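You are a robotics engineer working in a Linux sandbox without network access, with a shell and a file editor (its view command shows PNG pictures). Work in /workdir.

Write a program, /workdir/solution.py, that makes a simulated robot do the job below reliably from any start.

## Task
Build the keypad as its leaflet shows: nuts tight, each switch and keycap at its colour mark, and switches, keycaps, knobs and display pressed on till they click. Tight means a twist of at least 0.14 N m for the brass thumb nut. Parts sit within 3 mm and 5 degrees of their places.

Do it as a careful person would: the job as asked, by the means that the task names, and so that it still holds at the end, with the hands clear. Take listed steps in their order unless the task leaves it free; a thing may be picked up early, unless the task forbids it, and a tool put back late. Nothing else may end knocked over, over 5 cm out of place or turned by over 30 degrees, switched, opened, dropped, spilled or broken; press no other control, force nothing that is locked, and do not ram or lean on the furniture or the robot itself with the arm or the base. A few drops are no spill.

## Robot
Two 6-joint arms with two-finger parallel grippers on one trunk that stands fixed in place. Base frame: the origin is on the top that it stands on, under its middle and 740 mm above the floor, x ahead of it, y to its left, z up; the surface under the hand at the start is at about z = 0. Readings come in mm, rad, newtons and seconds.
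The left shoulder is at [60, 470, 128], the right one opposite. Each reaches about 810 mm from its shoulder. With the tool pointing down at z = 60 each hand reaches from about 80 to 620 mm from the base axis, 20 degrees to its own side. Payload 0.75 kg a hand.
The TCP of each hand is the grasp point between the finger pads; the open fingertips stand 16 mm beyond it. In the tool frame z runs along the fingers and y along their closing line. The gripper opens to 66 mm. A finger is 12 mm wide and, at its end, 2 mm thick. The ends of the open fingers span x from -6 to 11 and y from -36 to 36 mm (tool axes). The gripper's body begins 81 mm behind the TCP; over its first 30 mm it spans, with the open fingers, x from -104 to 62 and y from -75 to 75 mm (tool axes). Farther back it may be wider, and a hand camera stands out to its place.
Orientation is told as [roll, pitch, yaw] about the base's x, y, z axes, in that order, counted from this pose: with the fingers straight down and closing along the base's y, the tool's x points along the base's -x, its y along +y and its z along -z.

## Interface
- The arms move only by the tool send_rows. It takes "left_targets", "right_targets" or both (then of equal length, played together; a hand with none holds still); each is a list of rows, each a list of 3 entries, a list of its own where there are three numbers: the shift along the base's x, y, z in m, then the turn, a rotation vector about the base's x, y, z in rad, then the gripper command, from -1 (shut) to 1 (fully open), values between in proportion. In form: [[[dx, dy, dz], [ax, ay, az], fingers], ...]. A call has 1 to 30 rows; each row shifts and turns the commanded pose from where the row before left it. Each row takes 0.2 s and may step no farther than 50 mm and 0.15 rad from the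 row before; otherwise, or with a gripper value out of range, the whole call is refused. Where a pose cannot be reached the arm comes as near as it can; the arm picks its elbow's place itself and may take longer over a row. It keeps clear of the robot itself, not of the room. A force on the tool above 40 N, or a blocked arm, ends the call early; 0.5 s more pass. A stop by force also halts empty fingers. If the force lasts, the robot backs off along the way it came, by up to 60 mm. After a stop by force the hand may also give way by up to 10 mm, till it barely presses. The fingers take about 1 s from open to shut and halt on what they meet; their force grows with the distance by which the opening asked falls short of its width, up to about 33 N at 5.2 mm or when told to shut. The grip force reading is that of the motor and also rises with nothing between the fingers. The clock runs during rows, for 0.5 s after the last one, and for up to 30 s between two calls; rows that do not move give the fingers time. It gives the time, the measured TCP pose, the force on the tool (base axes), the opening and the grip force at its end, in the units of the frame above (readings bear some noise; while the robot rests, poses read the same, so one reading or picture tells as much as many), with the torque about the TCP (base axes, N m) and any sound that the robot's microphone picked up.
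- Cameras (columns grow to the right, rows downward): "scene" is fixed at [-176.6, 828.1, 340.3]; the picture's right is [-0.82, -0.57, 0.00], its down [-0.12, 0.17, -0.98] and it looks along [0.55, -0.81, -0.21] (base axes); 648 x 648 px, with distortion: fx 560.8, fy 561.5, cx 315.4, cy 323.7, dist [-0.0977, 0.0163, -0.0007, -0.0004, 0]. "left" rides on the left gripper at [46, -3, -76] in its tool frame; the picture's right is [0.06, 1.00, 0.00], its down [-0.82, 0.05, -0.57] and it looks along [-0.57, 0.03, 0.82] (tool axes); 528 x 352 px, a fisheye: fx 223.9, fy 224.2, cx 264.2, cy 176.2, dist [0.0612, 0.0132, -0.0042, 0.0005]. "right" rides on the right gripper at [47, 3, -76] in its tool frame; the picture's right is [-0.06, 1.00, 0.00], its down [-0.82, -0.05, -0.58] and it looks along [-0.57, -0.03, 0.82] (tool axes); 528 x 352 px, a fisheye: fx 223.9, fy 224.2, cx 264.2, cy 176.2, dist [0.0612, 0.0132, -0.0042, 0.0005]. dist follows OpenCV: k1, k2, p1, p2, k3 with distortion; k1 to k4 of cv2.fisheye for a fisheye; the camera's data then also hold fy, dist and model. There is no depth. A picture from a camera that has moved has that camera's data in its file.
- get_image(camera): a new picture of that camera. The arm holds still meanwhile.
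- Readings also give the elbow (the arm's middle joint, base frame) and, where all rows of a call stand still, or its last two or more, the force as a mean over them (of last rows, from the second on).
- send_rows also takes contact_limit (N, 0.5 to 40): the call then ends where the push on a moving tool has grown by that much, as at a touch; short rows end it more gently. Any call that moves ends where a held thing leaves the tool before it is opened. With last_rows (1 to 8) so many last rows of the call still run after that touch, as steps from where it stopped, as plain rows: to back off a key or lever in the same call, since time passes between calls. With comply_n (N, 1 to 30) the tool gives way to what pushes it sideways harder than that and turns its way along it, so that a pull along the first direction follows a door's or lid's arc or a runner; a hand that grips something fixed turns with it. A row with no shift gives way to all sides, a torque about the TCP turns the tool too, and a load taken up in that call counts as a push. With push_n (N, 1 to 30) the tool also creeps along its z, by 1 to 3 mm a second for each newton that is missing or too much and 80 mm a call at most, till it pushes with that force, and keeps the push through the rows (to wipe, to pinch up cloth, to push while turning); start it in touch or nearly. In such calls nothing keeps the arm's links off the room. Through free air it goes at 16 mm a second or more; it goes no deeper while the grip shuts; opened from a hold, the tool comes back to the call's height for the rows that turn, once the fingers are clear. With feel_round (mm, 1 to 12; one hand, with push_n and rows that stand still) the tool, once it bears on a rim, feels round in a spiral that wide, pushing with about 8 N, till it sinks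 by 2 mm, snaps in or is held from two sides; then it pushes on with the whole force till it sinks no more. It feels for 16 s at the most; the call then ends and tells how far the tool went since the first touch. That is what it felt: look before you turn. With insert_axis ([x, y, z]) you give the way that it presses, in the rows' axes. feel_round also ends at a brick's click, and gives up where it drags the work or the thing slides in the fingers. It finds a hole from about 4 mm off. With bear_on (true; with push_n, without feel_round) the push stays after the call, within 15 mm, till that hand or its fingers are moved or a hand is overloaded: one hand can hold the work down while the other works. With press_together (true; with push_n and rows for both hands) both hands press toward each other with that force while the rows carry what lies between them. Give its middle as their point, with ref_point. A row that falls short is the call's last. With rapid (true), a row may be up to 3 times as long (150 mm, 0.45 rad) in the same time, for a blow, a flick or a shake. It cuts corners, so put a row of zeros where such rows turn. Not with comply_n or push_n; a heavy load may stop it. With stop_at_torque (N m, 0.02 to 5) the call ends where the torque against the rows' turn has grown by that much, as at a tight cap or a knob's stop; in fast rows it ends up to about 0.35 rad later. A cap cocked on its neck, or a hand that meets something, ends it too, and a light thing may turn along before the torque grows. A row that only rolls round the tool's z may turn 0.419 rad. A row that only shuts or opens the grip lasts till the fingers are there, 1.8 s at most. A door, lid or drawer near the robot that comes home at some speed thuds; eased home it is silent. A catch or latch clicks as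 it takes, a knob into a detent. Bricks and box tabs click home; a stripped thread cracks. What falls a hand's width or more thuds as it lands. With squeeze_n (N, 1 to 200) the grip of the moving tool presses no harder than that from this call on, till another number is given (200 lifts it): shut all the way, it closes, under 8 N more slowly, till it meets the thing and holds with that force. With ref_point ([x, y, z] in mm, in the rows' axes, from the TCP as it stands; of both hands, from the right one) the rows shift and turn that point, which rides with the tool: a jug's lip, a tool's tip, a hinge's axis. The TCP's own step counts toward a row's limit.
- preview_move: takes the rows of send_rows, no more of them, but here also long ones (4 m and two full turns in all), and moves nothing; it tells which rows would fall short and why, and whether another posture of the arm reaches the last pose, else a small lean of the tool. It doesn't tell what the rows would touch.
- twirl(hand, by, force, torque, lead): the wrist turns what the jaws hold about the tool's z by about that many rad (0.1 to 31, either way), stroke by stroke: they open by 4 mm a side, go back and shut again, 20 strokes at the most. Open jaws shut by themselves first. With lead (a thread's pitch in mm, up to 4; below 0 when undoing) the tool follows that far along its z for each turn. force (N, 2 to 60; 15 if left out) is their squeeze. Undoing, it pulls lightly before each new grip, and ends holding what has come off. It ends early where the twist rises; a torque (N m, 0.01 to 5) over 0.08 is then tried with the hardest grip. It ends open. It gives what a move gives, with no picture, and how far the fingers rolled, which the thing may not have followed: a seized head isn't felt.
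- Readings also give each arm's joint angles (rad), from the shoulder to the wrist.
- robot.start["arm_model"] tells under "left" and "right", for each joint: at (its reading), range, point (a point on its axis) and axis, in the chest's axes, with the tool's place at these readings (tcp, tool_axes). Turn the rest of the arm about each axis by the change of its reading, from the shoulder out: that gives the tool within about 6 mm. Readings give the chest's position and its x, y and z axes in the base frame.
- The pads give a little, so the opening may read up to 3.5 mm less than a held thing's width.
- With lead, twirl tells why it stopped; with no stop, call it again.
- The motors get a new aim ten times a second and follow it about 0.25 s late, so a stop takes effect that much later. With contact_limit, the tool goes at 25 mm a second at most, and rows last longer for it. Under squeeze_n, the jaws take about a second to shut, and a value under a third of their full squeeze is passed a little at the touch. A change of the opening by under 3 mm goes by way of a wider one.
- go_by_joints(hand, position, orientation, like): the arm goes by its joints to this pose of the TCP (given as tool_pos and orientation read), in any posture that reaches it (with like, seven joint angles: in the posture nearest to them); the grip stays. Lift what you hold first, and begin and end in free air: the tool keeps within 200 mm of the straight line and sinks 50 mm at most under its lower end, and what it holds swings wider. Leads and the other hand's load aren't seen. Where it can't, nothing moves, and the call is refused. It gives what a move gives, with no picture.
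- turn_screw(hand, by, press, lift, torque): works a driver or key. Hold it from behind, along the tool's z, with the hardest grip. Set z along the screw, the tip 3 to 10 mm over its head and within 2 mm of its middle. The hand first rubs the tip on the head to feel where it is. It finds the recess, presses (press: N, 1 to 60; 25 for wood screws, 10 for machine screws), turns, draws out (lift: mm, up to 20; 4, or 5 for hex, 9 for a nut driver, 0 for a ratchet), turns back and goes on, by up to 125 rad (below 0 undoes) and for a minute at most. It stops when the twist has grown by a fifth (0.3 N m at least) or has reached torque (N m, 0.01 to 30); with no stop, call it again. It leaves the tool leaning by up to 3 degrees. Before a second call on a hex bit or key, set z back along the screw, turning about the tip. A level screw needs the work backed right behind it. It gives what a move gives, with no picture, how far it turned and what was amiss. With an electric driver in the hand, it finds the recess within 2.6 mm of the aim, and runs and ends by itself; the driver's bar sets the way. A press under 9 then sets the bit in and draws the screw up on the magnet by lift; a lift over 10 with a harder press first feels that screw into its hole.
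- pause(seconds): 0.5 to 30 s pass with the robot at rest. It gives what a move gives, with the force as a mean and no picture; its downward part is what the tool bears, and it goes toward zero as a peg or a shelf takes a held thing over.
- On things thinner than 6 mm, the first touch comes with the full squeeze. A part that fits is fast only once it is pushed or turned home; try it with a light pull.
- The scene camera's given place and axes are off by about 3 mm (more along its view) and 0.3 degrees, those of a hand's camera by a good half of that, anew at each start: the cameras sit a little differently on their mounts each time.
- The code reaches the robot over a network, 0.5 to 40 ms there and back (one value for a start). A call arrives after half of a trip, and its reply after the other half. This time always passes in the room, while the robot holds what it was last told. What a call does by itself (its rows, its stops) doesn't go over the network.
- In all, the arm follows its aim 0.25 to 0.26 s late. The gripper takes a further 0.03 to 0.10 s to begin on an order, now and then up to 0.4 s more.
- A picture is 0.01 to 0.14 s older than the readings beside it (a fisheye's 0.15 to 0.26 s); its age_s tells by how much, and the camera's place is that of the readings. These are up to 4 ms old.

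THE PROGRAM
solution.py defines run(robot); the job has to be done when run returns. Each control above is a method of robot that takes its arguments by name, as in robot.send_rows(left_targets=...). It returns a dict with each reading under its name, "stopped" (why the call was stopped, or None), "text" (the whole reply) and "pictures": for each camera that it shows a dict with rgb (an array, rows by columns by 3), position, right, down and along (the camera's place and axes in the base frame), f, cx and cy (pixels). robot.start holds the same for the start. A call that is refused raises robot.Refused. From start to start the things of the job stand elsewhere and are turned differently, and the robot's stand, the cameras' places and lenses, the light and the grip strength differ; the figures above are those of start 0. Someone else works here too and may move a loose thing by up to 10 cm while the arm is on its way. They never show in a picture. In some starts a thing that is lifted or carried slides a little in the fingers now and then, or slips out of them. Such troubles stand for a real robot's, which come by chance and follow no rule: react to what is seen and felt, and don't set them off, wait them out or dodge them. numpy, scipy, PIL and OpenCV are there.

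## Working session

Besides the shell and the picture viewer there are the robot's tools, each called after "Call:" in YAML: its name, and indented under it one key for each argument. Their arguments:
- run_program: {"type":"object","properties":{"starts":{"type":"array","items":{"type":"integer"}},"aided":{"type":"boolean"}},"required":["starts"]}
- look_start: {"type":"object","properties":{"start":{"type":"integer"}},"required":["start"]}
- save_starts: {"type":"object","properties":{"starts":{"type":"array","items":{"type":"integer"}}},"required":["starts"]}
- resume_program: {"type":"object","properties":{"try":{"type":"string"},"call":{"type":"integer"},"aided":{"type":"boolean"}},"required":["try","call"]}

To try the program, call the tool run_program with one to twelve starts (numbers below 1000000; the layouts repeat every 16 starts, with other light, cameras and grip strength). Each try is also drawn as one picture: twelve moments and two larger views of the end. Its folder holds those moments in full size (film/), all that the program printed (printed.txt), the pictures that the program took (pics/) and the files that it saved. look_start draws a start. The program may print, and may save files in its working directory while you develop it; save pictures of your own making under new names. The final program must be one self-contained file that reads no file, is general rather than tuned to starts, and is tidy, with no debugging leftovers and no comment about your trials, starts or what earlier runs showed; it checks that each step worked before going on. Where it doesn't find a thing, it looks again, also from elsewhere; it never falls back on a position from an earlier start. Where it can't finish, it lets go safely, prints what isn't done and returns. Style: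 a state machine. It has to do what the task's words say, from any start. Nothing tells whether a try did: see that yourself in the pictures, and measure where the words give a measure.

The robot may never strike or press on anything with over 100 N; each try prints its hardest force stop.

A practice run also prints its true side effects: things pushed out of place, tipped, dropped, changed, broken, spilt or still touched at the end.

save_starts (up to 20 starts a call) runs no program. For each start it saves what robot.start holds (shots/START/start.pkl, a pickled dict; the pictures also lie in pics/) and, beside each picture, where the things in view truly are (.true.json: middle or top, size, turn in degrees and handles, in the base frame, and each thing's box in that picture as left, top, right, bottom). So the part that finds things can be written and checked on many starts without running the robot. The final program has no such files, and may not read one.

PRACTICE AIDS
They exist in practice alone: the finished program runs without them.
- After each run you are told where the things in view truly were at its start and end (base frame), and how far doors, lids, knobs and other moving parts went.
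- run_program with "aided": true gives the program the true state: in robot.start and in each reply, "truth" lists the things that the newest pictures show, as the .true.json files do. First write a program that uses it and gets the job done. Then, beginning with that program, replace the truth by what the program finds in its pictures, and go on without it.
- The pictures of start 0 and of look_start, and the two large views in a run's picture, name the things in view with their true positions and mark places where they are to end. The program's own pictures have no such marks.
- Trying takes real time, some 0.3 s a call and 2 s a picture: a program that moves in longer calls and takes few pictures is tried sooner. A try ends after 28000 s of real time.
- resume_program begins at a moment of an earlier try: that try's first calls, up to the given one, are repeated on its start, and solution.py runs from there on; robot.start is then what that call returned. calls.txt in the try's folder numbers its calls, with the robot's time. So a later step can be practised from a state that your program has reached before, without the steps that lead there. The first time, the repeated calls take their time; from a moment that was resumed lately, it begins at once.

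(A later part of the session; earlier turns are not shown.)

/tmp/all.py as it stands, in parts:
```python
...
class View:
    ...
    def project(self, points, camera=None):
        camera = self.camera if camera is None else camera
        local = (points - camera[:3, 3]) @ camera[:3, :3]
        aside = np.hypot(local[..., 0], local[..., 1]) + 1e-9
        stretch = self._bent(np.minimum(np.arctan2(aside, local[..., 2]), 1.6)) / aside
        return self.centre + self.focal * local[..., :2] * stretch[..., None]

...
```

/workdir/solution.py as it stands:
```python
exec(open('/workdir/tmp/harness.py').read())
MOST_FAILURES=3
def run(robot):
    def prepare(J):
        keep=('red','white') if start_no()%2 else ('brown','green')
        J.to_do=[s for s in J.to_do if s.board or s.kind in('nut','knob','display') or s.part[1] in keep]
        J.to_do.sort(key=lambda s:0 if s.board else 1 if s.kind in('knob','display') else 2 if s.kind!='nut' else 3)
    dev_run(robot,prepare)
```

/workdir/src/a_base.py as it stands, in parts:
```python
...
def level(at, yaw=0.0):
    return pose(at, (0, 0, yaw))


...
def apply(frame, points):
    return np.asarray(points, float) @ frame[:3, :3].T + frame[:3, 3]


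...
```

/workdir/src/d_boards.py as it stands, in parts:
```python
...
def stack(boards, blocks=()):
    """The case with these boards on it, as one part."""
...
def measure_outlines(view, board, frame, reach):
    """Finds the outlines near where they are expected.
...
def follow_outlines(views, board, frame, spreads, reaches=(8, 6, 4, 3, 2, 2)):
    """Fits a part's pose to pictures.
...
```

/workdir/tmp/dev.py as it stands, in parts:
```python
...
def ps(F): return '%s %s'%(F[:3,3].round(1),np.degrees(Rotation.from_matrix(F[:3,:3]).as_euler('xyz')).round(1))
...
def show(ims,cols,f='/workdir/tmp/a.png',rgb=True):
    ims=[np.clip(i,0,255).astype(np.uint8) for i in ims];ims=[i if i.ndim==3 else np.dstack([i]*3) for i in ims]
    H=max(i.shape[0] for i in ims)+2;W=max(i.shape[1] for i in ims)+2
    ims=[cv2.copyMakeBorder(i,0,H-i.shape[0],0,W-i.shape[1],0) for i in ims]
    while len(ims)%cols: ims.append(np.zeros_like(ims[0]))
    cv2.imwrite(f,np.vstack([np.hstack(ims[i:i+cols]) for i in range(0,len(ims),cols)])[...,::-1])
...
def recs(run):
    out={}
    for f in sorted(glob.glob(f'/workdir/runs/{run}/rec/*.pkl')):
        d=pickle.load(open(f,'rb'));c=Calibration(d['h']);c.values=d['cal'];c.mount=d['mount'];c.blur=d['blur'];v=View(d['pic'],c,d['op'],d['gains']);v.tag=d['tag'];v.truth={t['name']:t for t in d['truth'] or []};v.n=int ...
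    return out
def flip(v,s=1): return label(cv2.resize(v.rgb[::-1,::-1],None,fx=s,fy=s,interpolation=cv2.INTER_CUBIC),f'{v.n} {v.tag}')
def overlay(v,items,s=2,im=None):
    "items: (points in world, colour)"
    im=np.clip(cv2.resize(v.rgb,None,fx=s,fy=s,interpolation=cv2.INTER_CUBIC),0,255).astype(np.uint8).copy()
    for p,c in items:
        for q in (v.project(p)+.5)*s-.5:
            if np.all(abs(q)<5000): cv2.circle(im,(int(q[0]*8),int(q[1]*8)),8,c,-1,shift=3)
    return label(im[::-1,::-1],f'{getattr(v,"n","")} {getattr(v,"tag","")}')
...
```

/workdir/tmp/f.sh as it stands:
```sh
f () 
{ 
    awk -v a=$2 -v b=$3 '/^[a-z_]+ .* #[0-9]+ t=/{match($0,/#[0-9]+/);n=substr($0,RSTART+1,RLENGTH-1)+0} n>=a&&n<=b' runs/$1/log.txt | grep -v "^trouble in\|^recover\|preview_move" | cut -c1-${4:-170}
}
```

```bash
cd /workdir; tail -45 runs/024_start2/solution.py | cut -c1-220; for d in runs/024_start*; do echo == $d; cut -c1-150 $d/log.txt | tail -48; done
```

```text
exec(open('/workdir/tmp/exp.py').read())
import traceback
def run(robot):
    robot=Spy(robot);L,R=calibrated(robot);st=start_no();T=survey_views(st,'right')[3]
    F=exp_boards(robot,L,exp_case(robot,L));F=exp_stack(R,F);keep(robot,(L,R),F=F)
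    def where(tag): log('  ',tag,'#%d'%robot.n,'j6 %.2f'%j6(R,R.read_pose()),'at',(inverse(F@site)@R.true_pose()@held)[:3,3].round(1),'Fz',R.push(),'T',R.reading('torque')[2],'op',R.reading('opening'),(R.reply['stopped']
    def tn():
        snap(R);t=pickle.load(open('rec/%04d.pkl'%robot.n,'rb'))['truth'];c=[x for x in t if 'case' in x['name']][0];n=min((x for x in t if 'nut' in x['name']),key=lambda x:np.linalg.norm(x['centre'][:2]-(F@site)[:2,3]))
        log('     case',c['centre'][:2],c['yaw'],'nut',n['yaw']-c['yaw'],n['foot_top_z'][0])
    def holding(): return 16.5<R.reading('opening')<21
    def regrip(dx,a=-1):
        nonlocal F
        R.set_gap(32);R.shift((0,0,45));R.take_command()
        G=F@pose((x,STUD_Y,19.5));k=yaw_of(G);G=min((level(G[:3,3],y)@grip_pose((0,0,0),0)@pose((3.5-dx,0,0)) for y in np.arange(0,6.28,.1)),key=lambda g:abs(j6(R,g)-a))
        R.arrive(raised(G,30),over=0);v=snap(R);F,q=follow_outlines([v],stack(BOARDS),F,[5,5,3,.005,.005,.04],(12,8,6,4,3,2,2))
        G[:3,3]=(F@pose((x,STUD_Y,19.5))@level((0,0,0),yaw_of(G@FLIP)-yaw_of(F))@grip_pose((0,0,0),0)@pose((3.5-dx,0,0)))[:3,3]
        R.land(raised(G,3),.8);R.sink_to(G[2,3]);R.set_gap(0,squeeze_n=200);where('regrip %.2f'%q)
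    for x,t in zip(STUD_X,[t for n,t in T.items() if 'nut' in n]):
        part=('nut','brass',0);R.follow([R.aim],squeeze_n=200)
        held=pick(R,part,np.array(t['centre'][:2])-(4,1),8,0,2.5,19.6,period=.3,dx=2.5)
        if not holding(): R.gap=40;continue
        F,site,held=hover(R,part,held,F,pose((x,STUD_Y,STUD_TOP)))
        R.feel_down(10);where('down');home=R.read_pose()[:3,3]-(0,0,2.5);ok=False
        for i in range(12):
            R.set_gap(0,squeeze_n=15)
            if not holding(): break
            by=2.5-j6(R,R.aim);s=roll(R,by,rest=1,stop_at_torque=.1)
            if s: ok=True;break
            R.set_gap(28);R.shift(np.clip(.4*(home-R.read_pose()[:3,3]),-2,2));roll(R,-4.7)
        where('end %d'%i);tn()
        if ok:
            dx=3.5 if x<0 else 0
            for tq,step in ((-.1,.05),(.15,.05),(.2,.05),(.25,.05),(-.15,.05),(.3,.1),(.4,.1),(.6,.2),(-.2,.05),(-.3,.05)):
                regrip(dx)
                if not holding(): break
                roll(R,.6*np.sign(tq),step,stop_at_torque=abs(tq));where('tq %.2f'%tq);tn()
        R.set_gap(30);R.shift((0,0,60));R.take_command()
        F=exp_stack(R,F)
== runs/024_start2
pre [ 385.87 -222.03    7.49] [0. 0. 0.]
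#269 shut t=480.0 true [ 384.91 -221.21   25.52] aim-read [  0.45   1.3    4.11   7.49 -11.07   1.26] F [-0.5 -0.3  4.2] op 18.9 32.7 
held [-0.03  1.26 -0.56] [-0.85  1.2  -0.01] in tool [-1.1  -0.13 18.6 ] [ 179.36   -1.06 -145.7 ]
case [290.31 -15.52  10.27] [ -0.08   0.11 -31.68] 0.8888888888888888
#274 hover t=489.1 true [346.13 -67.3   55.64] aim-read [-1.88  2.49  6.36  7.57 -7.54 -1.87] F [0.3 1.  1.1] op 18.9 32.8 
case [290.22 -15.38  10.49] [ -0.07   0.16 -31.72] 0.912568306010929 part [ 0.21 -0.47  4.84] [ 0.11 -0.12  0.07]
   down #279 j6 1.49 at [ 0.3 -0.3 -2.2] Fz 9.3 T 0.01 op 18.9 
  #321 send_rows {'stop_at_torque': 0.1} | stopped in row 9 (right hand): the torque grew by the amount asked; the commanded pose is now the measured 
   end 8 #321 j6 1.05 at [-1.1 -2.5 -6.3] Fz 0.4 T -0.03 op 18.4 row 9 (right hand): the torque grew by 
     case [295.0, -16.0] -33.0 nut -5.0 26.0
   regrip 0.76 #332 j6 -1.06 at [-0.1 -1.  -6.8] Fz 1.3 T 0.01 op 18.3 
   tq -0.10 #333 j6 -1.64 at [ 0.2 -0.6 -6.6] Fz 2.7 T -0.04 op 18.3 
     case [295.0, -16.0] -33.0 nut 28.0 26.0
   regrip 0.78 #345 j6 -1.06 at [-1.5  0.9 -5.8] Fz 5.2 T 0.05 op 18.7 
   tq 0.15 #346 j6 -0.47 at [-0.9  0.7 -6. ] Fz 2.1 T 0.11 op 18.0 
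     case [294.0, -17.0] -33.0 nut 4.0 26.0
   regrip 0.79 #358 j6 -1.06 at [-1.5 -0.5 -6.6] Fz 1.7 T 0.1 op 18.0 
   tq 0.20 #359 j6 -0.47 at [-0.9 -0.2 -6.8] Fz 4.8 T 0.18 op 18.1 
     case [294.0, -17.0] -33.0 nut -28.0 26.0
   regrip 0.80 #369 j6 -1.06 at [-1.5  0.3 -6.6] Fz 4.5 T 0.04 op 18.2 
  #370 send_rows {'stop_at_torque': 0.25} | stopped in row 3 (right hand): the torque grew by the amount asked; the commanded pose is now the measured
   tq 0.25 #370 j6 -1.02 at [-0.9  0.2 -6.7] Fz 0.8 T -0.06 op 18.2 row 3 (right hand): the torque grew by 
     case [294.0, -17.0] -33.0 nut -29.0 26.0
   regrip 0.79 #380 j6 -1.06 at [-1.1  0.4 -4.8] Fz 3.6 T 0.09 op 18.2 
  #381 send_rows {'stop_at_torque': 0.15} | stopped in row 3 (right hand): the torque grew by the amount asked; the commanded pose is now the measured
   tq -0.15 #381 j6 -1.14 at [-0.7  0.1 -4.8] Fz 0.9 T 0.17 op 17.8 row 3 (right hand): the torque grew by 
     case [294.0, -17.0] -33.0 nut -29.0 26.0
   regrip 0.79 #391 j6 -1.06 at [-1.3  0.9 -4.6] Fz 4.6 T 0.08 op 18.1 
   tq 0.30 #392 j6 -0.48 at [ 1.2 -3.7 -4.7] Fz 5.4 T 0.27 op 18.0 
     case [294.0, -17.0] -33.0 nut -30.0 26.0
   regrip 0.79 #401 j6 -1.07 at [-0.8  0.2 -5.6] Fz 4.5 T 0.07 op 18.1 
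   tq 0.40 #402 j6 -0.48 at [ 1.5 -5.  -5.7] Fz 7.3 T 0.36 op 17.3 
     case [294.0, -17.0] -33.0 nut -30.0 26.0
   regrip 0.78 #412 j6 -1.06 at [-1.   0.6 -5.9] Fz 4.9 T 0.04 op 18.1 
   tq 0.60 #413 j6 -0.47 at [ 1.1 -4.  -6.4] Fz 8.9 T 0.09 op 17.2 
     case [295.0, -16.0] -33.0 nut -31.0 26.0
   regrip 0.78 #423 j6 -1.06 at [-1.2  0.4 -5.2] Fz 3.0 T 0.03 op 17.9 
  #424 send_rows {'stop_at_torque': 0.2} | stopped in row 3 (right hand): the torque grew by the amount asked; the commanded pose is now the measured 
   tq -0.20 #424 j6 -1.14 at [-1.5  0.3 -5.2] Fz 0.3 T 0.13 op 18.2 row 3 (right hand): the torque grew by 
     case [295.0, -16.0] -33.0 nut -30.0 26.0
   regrip 0.78 #433 j6 -1.06 at [-0.9  0.2 -4.8] Fz 5.1 T 0.05 op 18.0 
  #434 send_rows {'stop_at_torque': 0.3} | stopped in row 4 (right hand): the torque grew by the amount asked; the commanded pose is now the measured 
   tq -0.30 #434 j6 -1.20 at [-0.9 -0.  -4.9] Fz 2.3 T 0.04 op 18.5 row 4 (right hand): the torque grew by 
     case [295.0, -16.0] -33.0 nut -30.0 26.0
search 3428.8638 [291.6  -18.39   8.  ] [  0.   0. -32.]
[290.03 -16.58   7.9 ] [  0.28   0.11 -32.76]
[290.12 -16.37   7.79] [ -0.33   0.1  -32.63]
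case [290.02 -16.4    7.89] [  0.04   0.05 -32.65] 0.8792207792207792
== runs/024_start4
[302.55 -15.62   9.88] [  0.25   0.27 -29.3 ]
[303.15 -15.89   9.96] [ -0.64   0.07 -28.83]
case [302.79 -15.55   9.76] [  0.23   0.14 -29.05] 0.8623376623376623
look ('nut', 'brass', 0) [ 377.47 -230.04    8.  ] [0. 0. 0.]
pre [ 377.51 -230.01    7.42] [0. 0. 0.]
#283 shut t=486.4 true [ 375.3  -226.83   25.72] aim-read [  3.64  -0.6    2.08   4.69 -10.4   -9.42] F [-0.3  2.1  6.1] op 18.8 33.3 
held [-1.98  3.15  0.07] [-1.01  1.18 -0.  ] in tool [-0.14 -0.15 18.23] [ 178.97   -1.26 -145.09]
case [302.72 -15.47  12.39] [  0.18   0.1  -28.96] 0.8465909090909091
#289 hover t=498.5 true [361.74 -65.14  58.06] aim-read [ 1.06  2.    6.15 13.54 -8.25 -0.11] F [0.6 0.4 0.2] op 18.0 32.9 
case [302.48 -15.29  12.48] [  0.15   0.1  -28.88] 0.8603351955307262 part [0.16 0.13 5.34] [ 0.03 -0.14 -0.08]
   down #294 j6 1.48 at [ 0.3 -0.  -2.8] Fz 8.2 T 0.01 op 18.0 
  #311 send_rows {'stop_at_torque': 0.1} | stopped in row 12 (right hand): the torque grew by the amount asked; the commanded pose is now the measured
   end 3 #311 j6 1.79 at [-6.1 -0.3 -7.3] Fz 2.1 T -0.09 op 17.3 row 12 (right hand): the torque grew by
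     case [300.0, -11.0] -29.0 nut 165.0 29.0
   regrip 0.77 #321 j6 -0.92 at [-0.6 -0.5 -5. ] Fz 3.6 T -0.01 op 18.5 
   tq -0.10 #322 j6 -1.51 at [-0.6 -0.5 -4.9] Fz 2.4 T -0.09 op 18.5 
     case [300.0, -11.0] -29.0 nut 200.0 29.0
   regrip 0.78 #333 j6 -0.93 at [-0.  -1.  -5.2] Fz 4.0 T 0.03 op 18.6 
   tq 0.15 #334 j6 -0.33 at [-0.3 -1.1 -5.3] Fz 5.3 T 0.08 op 18.5 
     case [300.0, -11.0] -29.0 nut 166.0 29.0
   regrip 0.80 #344 j6 -0.92 at [-1.   0.1 -4.7] Fz 5.7 T 0.0 op 18.4 
   tq 0.20 #345 j6 -0.33 at [-0.6  0.4 -4.8] Fz 5.6 T 0.06 op 18.4 
     case [300.0, -11.0] -29.0 nut 133.0 29.0
   regrip 0.79 #354 j6 -0.92 at [-0.5 -1.  -5.1] Fz 5.4 T 0.0 op 18.1 
   tq 0.25 #355 j6 -0.32 at [-0.6 -1.  -5.2] Fz 5.8 T 0.07 op 18.0 
     case [300.0, -11.0] -29.0 nut 101.0 29.0
   regrip 0.80 #368 j6 -0.92 at [-0.6 -0.5 -6.2] Fz 3.7 T 0.02 op 17.9 
   tq -0.15 #369 j6 -1.51 at [-0.9 -0.8 -6.1] Fz 3.8 T -0.07 op 17.9 
     case [300.0, -11.0] -29.0 nut 135.0 29.0
   regrip 0.80 #381 j6 -0.92 at [-0.7 -0.5 -5.8] Fz 3.4 T 0.01 op 18.2 
   tq 0.30 #382 j6 -0.33 at [-0.6 -0.4 -5.9] Fz 3.9 T 0.05 op 18.2 
     case [300.0, -11.0] -29.0 nut 102.0 29.0
   regrip 0.78 #393 j6 -0.92 at [-1.2 -0.6 -6. ] Fz 3.1 T 0.0 op 18.3 
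   tq 0.40 #394 j6 -0.33 at [-0.7 -0.4 -6. ] Fz 3.6 T 0.07 op 18.3 
     case [300.0, -11.0] -29.0 nut 69.0 29.0
   regrip 0.78 #405 j6 -0.93 at [-1.2 -0.3 -5.6] Fz 4.9 T -0.02 op 17.9 
   tq 0.60 #406 j6 -0.33 at [-0.7 -0.2 -5.7] Fz 4.5 T 0.05 op 17.9 
     case [300.0, -11.0] -29.0 nut 33.0 29.0
   regrip 0.77 #419 j6 -0.92 at [-1.1 -0.6 -5.6] Fz 4.3 T 0.06 op 18.5 
   tq -0.20 #420 j6 -1.51 at [-1.5 -1.1 -5.4] Fz 4.2 T -0.05 op 18.5 
     case [300.0, -11.0] -29.0 nut 64.0 29.0
   regrip 0.78 #429 j6 -0.93 at [-0.5 -0.7 -5.3] Fz 3.6 T 0.03 op 17.9 
   tq -0.30 #430 j6 -1.52 at [-0.6 -0.6 -5.3] Fz 1.8 T -0.07 op 17.9 
     case [300.0, -11.0] -29.0 nut 99.0 29.0
search 2414.1807 [303.21 -15.99   8.  ] [  0.   0. -28.]
[302.27 -14.91  10.4 ] [  0.36   0.27 -29.76]
[303.   -15.58  11.1 ] [ -0.37   0.09 -29.6 ]
case [302.39 -14.98  10.43] [  0.37   0.19 -29.68] 0.8984168865435356
```

```bash
cd /workdir; cat > tmp/v1.py <<'E'
exec(open('/workdir/tmp/dev.py').read())
V=recs('027_start15');W=recs('027_start13')
ims=[]
K=stack(BOARDS)
for v,F in ((V[850],level((327.4,-15.7,16.3),np.radians(-32.5))),(W[877],level((312.5,-5.1,9.8),np.radians(150.8)))):
    F,sh=follow_outlines([v],K,F,(4,4,3,.006,.006,.03),(6,4,3,2,2));print(ps(F),sh,follow_outlines.last)
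    pts,found,nrm,sorts,exp=measure_outlines(v,K,F,2)
    err=np.abs(np.sum((v.project(apply(F,pts))-found)*nrm,axis=1))
    allp=np.vstack([o.points for o in K.outlines])
    ims.append(overlay(v,[(apply(F,allp),(0,0,255)),(apply(F,pts[err<.8]),(0,255,0)),(apply(F,pts[err>=.8]),(255,0,0))],s=3)[100:900,350:1250])
show(ims,2)
E
python3 tmp/v1.py
```

```text
[327.5 -15.4  15.5] [  0.    0.  -32.6] [0.73 0.35] (array([100,  13]), array([132,  32]))
[312.6  -5.2   9.8] [  0.    0.1 150.9] [0.93 0.35] (array([139,  14]), array([144,  35]))
```

View /workdir/tmp/a.png

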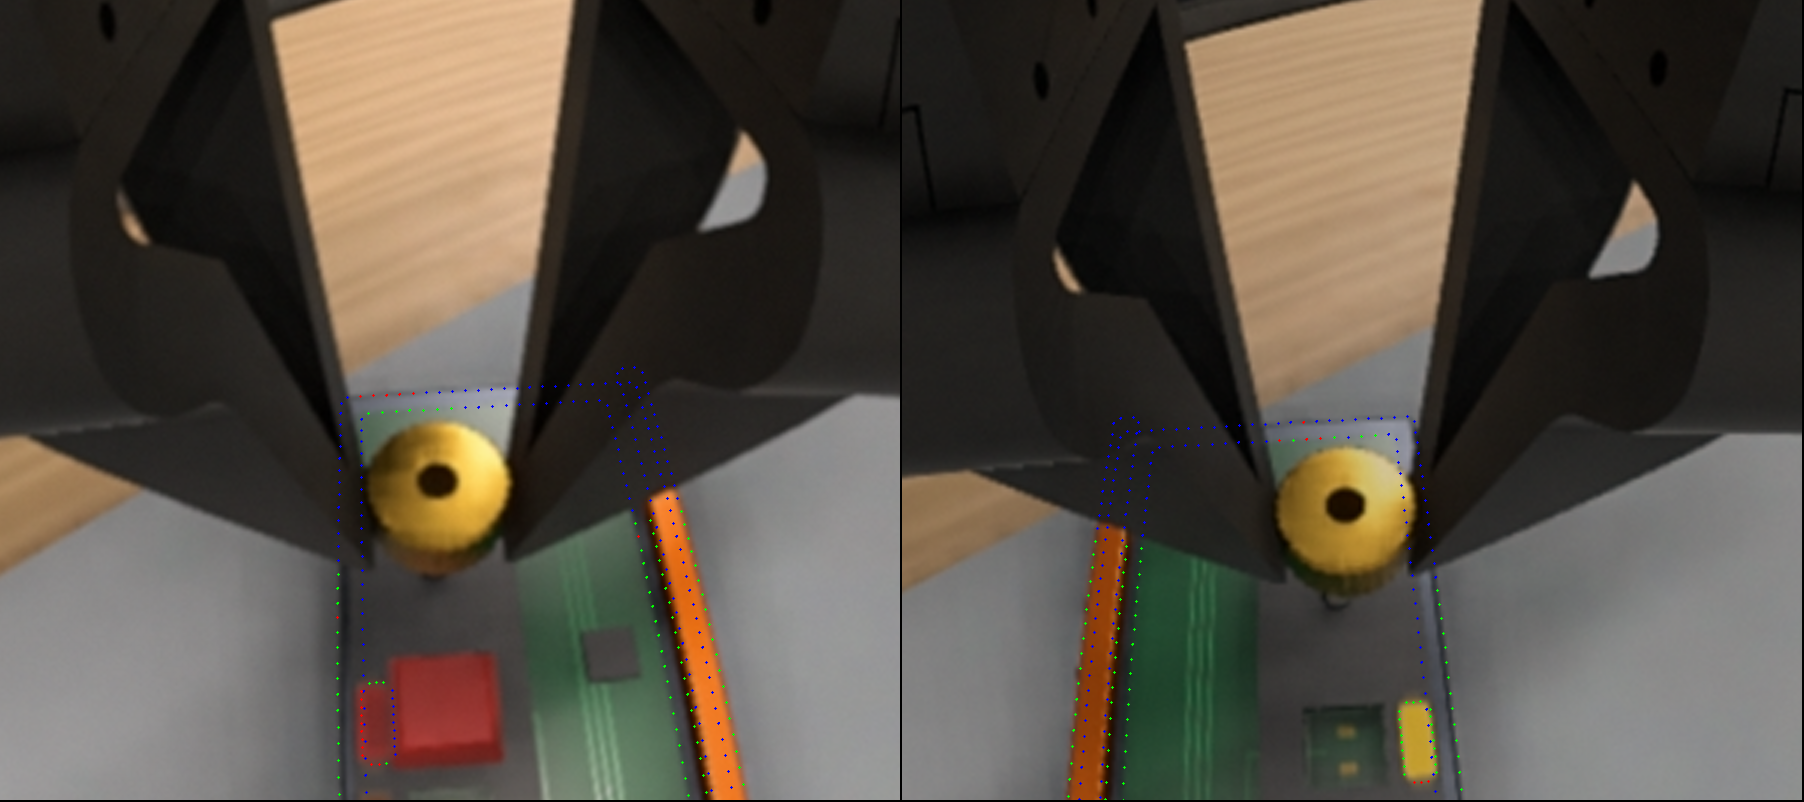

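```bash
cd /workdir; . tmp/f.sh; f 027_start9 176 225 170 | grep -v awkward; cat > tmp/v1.py <<'E'
exec(open('/workdir/tmp/dev.py').read())
V=recs('027_start9');n=[n for n in V if 185<n<225];print(n)
show([flip(V[k]) for k in n[:9]],3)
E
python3 tmp/v1.py
```

```text
lay_board switch plate #183 t=369 cpu=118 wall=953
  held #185 [ 0.7 -0.4  0.6] [ 0.  -0.9 -0.4] [0.73 0.84] [135  38] [180  40] to seat [ 3.   1.1 29.6] [-0.3 -1.4 -0.6]
  held #190 [-0.1 -0.  -0.3] [-0.   0.2 -0.2] [0.55 0.82] [102  37] [180  40] to seat [-0.3  0.5 12. ] [ 0.1  0.4 -0.2]
  case below [ 0.  -2.   0.1] [ 0.  -0.   0.1] [0.86 0.  ] [80  0] [88  5]
check_board switch plate #194 t=392 cpu=119 wall=1014
  laid #196 [0.7 0.1 6.4] [-0.   1.2 -0.2] [0.37 0.22] [79 12] [206  50] on case [-2.2  2.3  7.3] [-0.   1.5 -0.3]
TROUBLE the switch plate does not lie on its seat
fetch_board switch plate #197 t=395 cpu=120 wall=1022
  locate switch plate [340.9  12.2   8.6] [ -2.1  -1.3 149.5] [0.69 0.09] [134   5] [190  49]
  locate switch plate [341.1   9.2  27.2] [-14.6  -5.4 149.8] [0.49 0.4 ] [191  37] [382  87]
  board [336.4   9.3  37.9] [-14.3  -5.3 151. ] [0.75 0.38] [159  21] [206  50]
TROUBLE the fingers missed the switch plate
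fetch_board switch plate #208 t=430 cpu=131 wall=1097
  locate switch plate [340.   12.1  16.1] [ -3.2  -2.2 148.2] [0.72 0.12] [138   6] [188  43]
  locate switch plate [340.5   9.8  27.3] [-13.2  -5.1 149. ] [0.56 0.41] [215  37] [379  85]
  board [339.3   9.6  33.3] [-12.9  -4.7 149.6] [0.62 0.42] [131  23] [206  50]
TROUBLE the fingers missed the switch plate
fetch_board switch plate #220 t=472 cpu=147 wall=1195
  locate switch plate [338.2   9.6  12.6] [ -2.1  -1.4 150.7] [0.68 0.12] [132   6] [188  45]
  locate switch plate [338.7   8.6  19. ] [  2.8   1.  150.5] [0.52 0.1 ] [204   9] [391  86]
  locate switch plate [339.9   7.4  27.7] [-24.8  -0.4 150.5] [0.8  0.85] [472 121] [583 138]
  board [339.1   7.3  29.4] [-24.8  -0.3 150.5] [0.64 0.64] [135  35] [206  50]
[190, 196, 199, 201, 203, 210, 212, 214, 222, 224]
```

View /workdir/tmp/a.png

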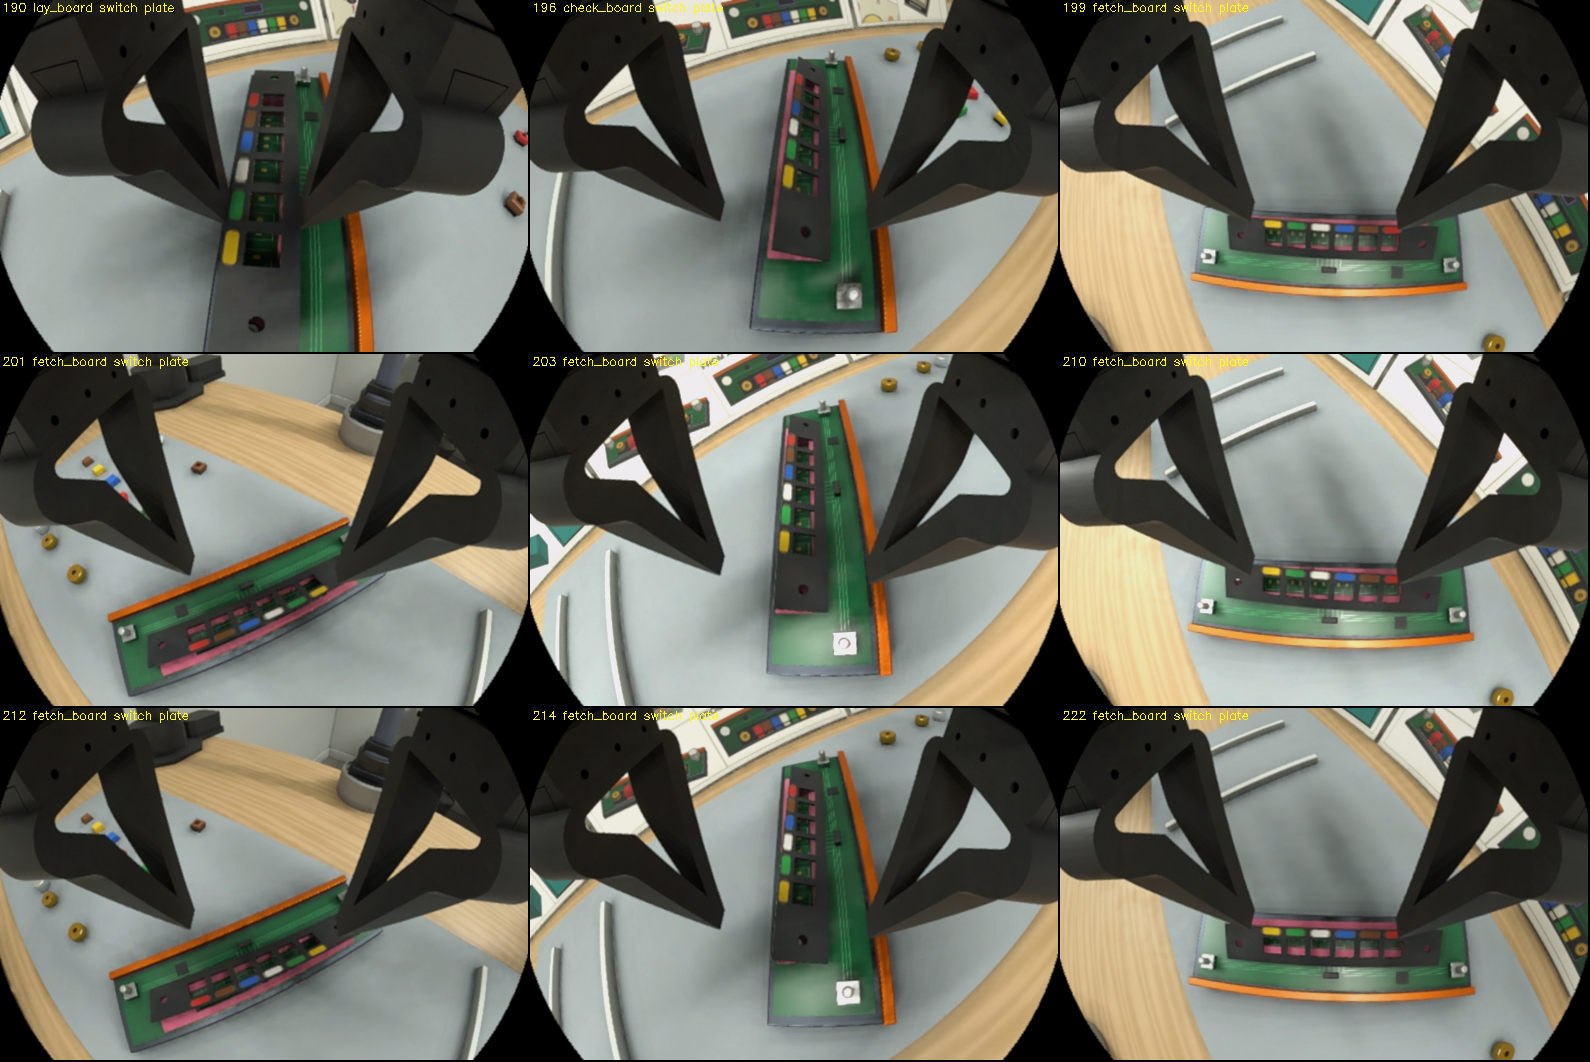

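```bash
cd /workdir; for d in runs/027_start*; do echo == $d; grep -B1 -A2 "case below" $d/log.txt | grep -v "^check_board\|^--" | sed -e 's/.*to seat/   to seat/' -e 's/laid #[0-9]* \(\[[^]]*\] \[[^]]*\] \[[^]]*\]\).*on case/laid \1 on case/' | cut -c1-150 | paste - - - | tr -s ' ' | cut -c1-260; done
```

```text
== runs/027_start13
 to seat [ 0.3 0.3 15.6] [ 0. -0.2 0.1]	 case below [-0.1 0.6 0.1] [0. 0. 0.] [0.91 0. ] [48 0] [48 1]	 laid [-0.1 0.2 3.5] [-0.4 -0.3 0.1] [0.94 0.77] on case [-0.1 0.3 0.8] [-0.3 -0.2 0.1]
 to seat [-0.1 0.5 15.6] [-0.1 -0.1 -0.2]	 case below [-0.8 0.9 0.1] [-0. 0. 0.1] [0.84 0.5 ] [66 5] [74 5]	 laid [ 0.6 -0.6 2. ] [-0. -0.3 -0.2] [0.9 0.68] on case [ 0. -0.1 0.5] [-0.1 -0.1 -0.2]
 to seat [ 0.2 -0.5 11.3] [ 0.2 0.2 -0.1]	 case below [ 0.9 -0.7 -1. ] [-0. -0. 0.2] [0.82 0.3 ] [68 3] [78 5]	 laid [-0.8 -0.5 6.6] [-0.2 0.3 -0.3] [0.51 0.84] on case [-3.2 1. 7.5] [-0.3 0.7 -0.4]
 to seat [-0.1 -0.1 12. ] [-0.1 0.3 0.2]	 case below [-0.8 0.7 -0. ] [-0. 0. 0.] [0.89 0.09] [73 1] [77 6]	 laid [ 2.4 -1.7 3.5] [-0.3 0. 0. ] [0.51 0.78] on case [ 1.2 -0.8 1. ] [-0.4 0. -0. ]
== runs/027_start14
== runs/027_start15
 to seat [ 0.7 0.1 14.6] [-0.3 -0.2 -0.1]	 case below [0. 0.9 0.1] [ 0. 0. -0.1] [0.89 0. ] [41 0] [41 0]	 laid [ 0.6 -0.4 3.4] [-0.2 0.2 -0.1] [0.95 0.74] on case [ 0.2 -0.2 0.7] [-0.2 0.1 -0. ]
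 to seat [-0.3 -0.7 14. ] [0.1 0.1 0. ]	 case below [1.3 1.7 1.2] [ 0. -0. -0.2] [0.9 0.33] [101 4] [107 7]	 laid [-0.7 0.5 3.2] [-0.1 0.1 -0.2] [0.9 0.75] on case [ 0.4 -0.3 0. ] [-0.4 -0.1 -0.1]
 to seat [-0.1 -0.3 12.3] [ 0. -0.2 0.2]	 case below [-0. 1. 0.2] [ 0. 0. -0.1] [0.94 0.5 ] [118 5] [121 5]	 laid [-0.5 0.7 1.3] [-0.5 0.1 0.2] [0.61 0.82] on case [-0. -0.1 0.2] [-0.4 -0.1 0.1]
== runs/027_start2
 to seat [-0.4 0.8 17.2] [ 0.3 0.2 -0.1]	 case below [-0. 1.2 0.1] [-0. -0. 0.] [0.82 0. ] [23 0] [23 0]	 laid [-1.5 0.8 1.5] [-0.1 0.1 -0.1] [0.96 0.77] on case [-0.2 -0. 0.5] [-0.2 0.1 -0.1]
 to seat [-0.1 0.3 14.5] [-0.3 0.1 0. ]	 case below [-1. 2.8 -0.3] [-0. 0. -0.2] [0.92 0.5 ] [97 6] [101 7]	 laid [ 2.6 -2.2 -10.1] [ 0.2 0.5 -0. ] [0.67 0.04] on case [ 5.8 -4.5 -11.5] [ 0.2 0.2 -0.1]
== runs/027_start4
 to seat [-0.7 0.5 15.4] [-0.4 -0.3 0. ]	 case below [0. 1.2 0.1] [ 0. 0. -0.2] [0.89 0. ] [39 0] [39 0]	 laid [-0.3 1.3 2.3] [-0.1 0.4 -0.5] [0.92 0.74] on case [ 0.1 -0.2 0.1] [-0.2 -0. -0.1]
 to seat [-0.4 0.6 13.5] [-0.1 0.1 0.1]	 case below [0.4 2.6 0.8] [ 0. 0. -0.] [0.82 0.58] [83 7] [96 7]	 laid [ 3. -1.8 -7. ] [ 0.2 -0.2 -0. ] [0.52 0.13] on case [ 4.2 -3.3 -10.3] [ 0.1 -0.7 -0.3]
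 to seat [-0.3 0.4 14.8] [-0.1 0. 0. ]	 case below [0.8 2.7 1. ] [ 0. -0. -0.1] [0.86 0.5 ] [90 6] [100 7]	 laid [ 0.6 -1.6 -5. ] [ 0.1 0.3 -0. ] [0.54 0.04] on case [ 1.4 -3.9 -7.9] [ 0. 0.1 -0.1]
== runs/027_start5
 to seat [ 0.2 0.7 16.7] [0.1 0.3 0.3]	 case below [0. 0.8 0.1] [-0. 0. -0.1] [0.88 0. ] [35 0] [35 0]	 laid [ 1.2 -1.2 3.5] [-0.5 -0.4 -0.2] [0.94 0.75] on case [-0.1 -0.4 0.7] [-0.6 -0.2 -0. ]
 to seat [ 0. 0.9 14.2] [ 0.2 -0.2 0. ]	 case below [ 0.5 -2.1 1.6] [ 0. -0.1 1.3] [0.73 0.55] [114 6] [152 6]	 laid [-2.9 3.7 -7.7] [-0.5 -0.5 0.7] [0.72 0.17] on case [-5.7 6. -9.7] [-0.6 -0.3 -0.7]
== runs/027_start7
 to seat [-0.4 0. 15.7] [-0.2 0. -0.3]	 case below [0. 0.9 0.1] [-0. 0. -0.5] [0.87 0. ] [34 0] [34 0]	 laid [-1. 0.1 4.4] [ 0.3 0.1 -0.3] [0.95 0.79] on case [-0.1 -0.1 0.7] [0.3 0.1 0.1]
== runs/027_start9
 to seat [ 0.8 0. 15.3] [-0. 0.2 0.1]	 case below [ 0. -0.2 -0. ] [-0. -0. 0.3] [0.87 0. ] [33 0] [33 0]	 laid [-0.4 -1.2 3. ] [ 0. -0.1 0.1] [0.94 0.7 ] on case [-0.1 -0.2 1. ] [-0.1 -0.1 -0.2]
 to seat [-0. 0.1 14.9] [ 0.1 -0.1 0.2]	 case below [-0.4 0.3 1.2] [ 0. -0. -0.] [0.84 0.45] [69 5] [77 6]	 laid [ 0. -0. 1.8] [-0. 0. -0.] [0.93 0.74] on case [-0.3 0.2 0.5] [ 0.2 0. -0.1]
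 to seat [-0.3 0.5 12. ] [ 0.1 0.4 -0.2]	 case below [ 0. -2. 0.1] [ 0. -0. 0.1] [0.86 0. ] [80 0] [88 5]	 laid [0.7 0.1 6.4] [-0. 1.2 -0.2] [0.37 0.22] on case [-2.2 2.3 7.3] [-0. 1.5 -0.3]
```

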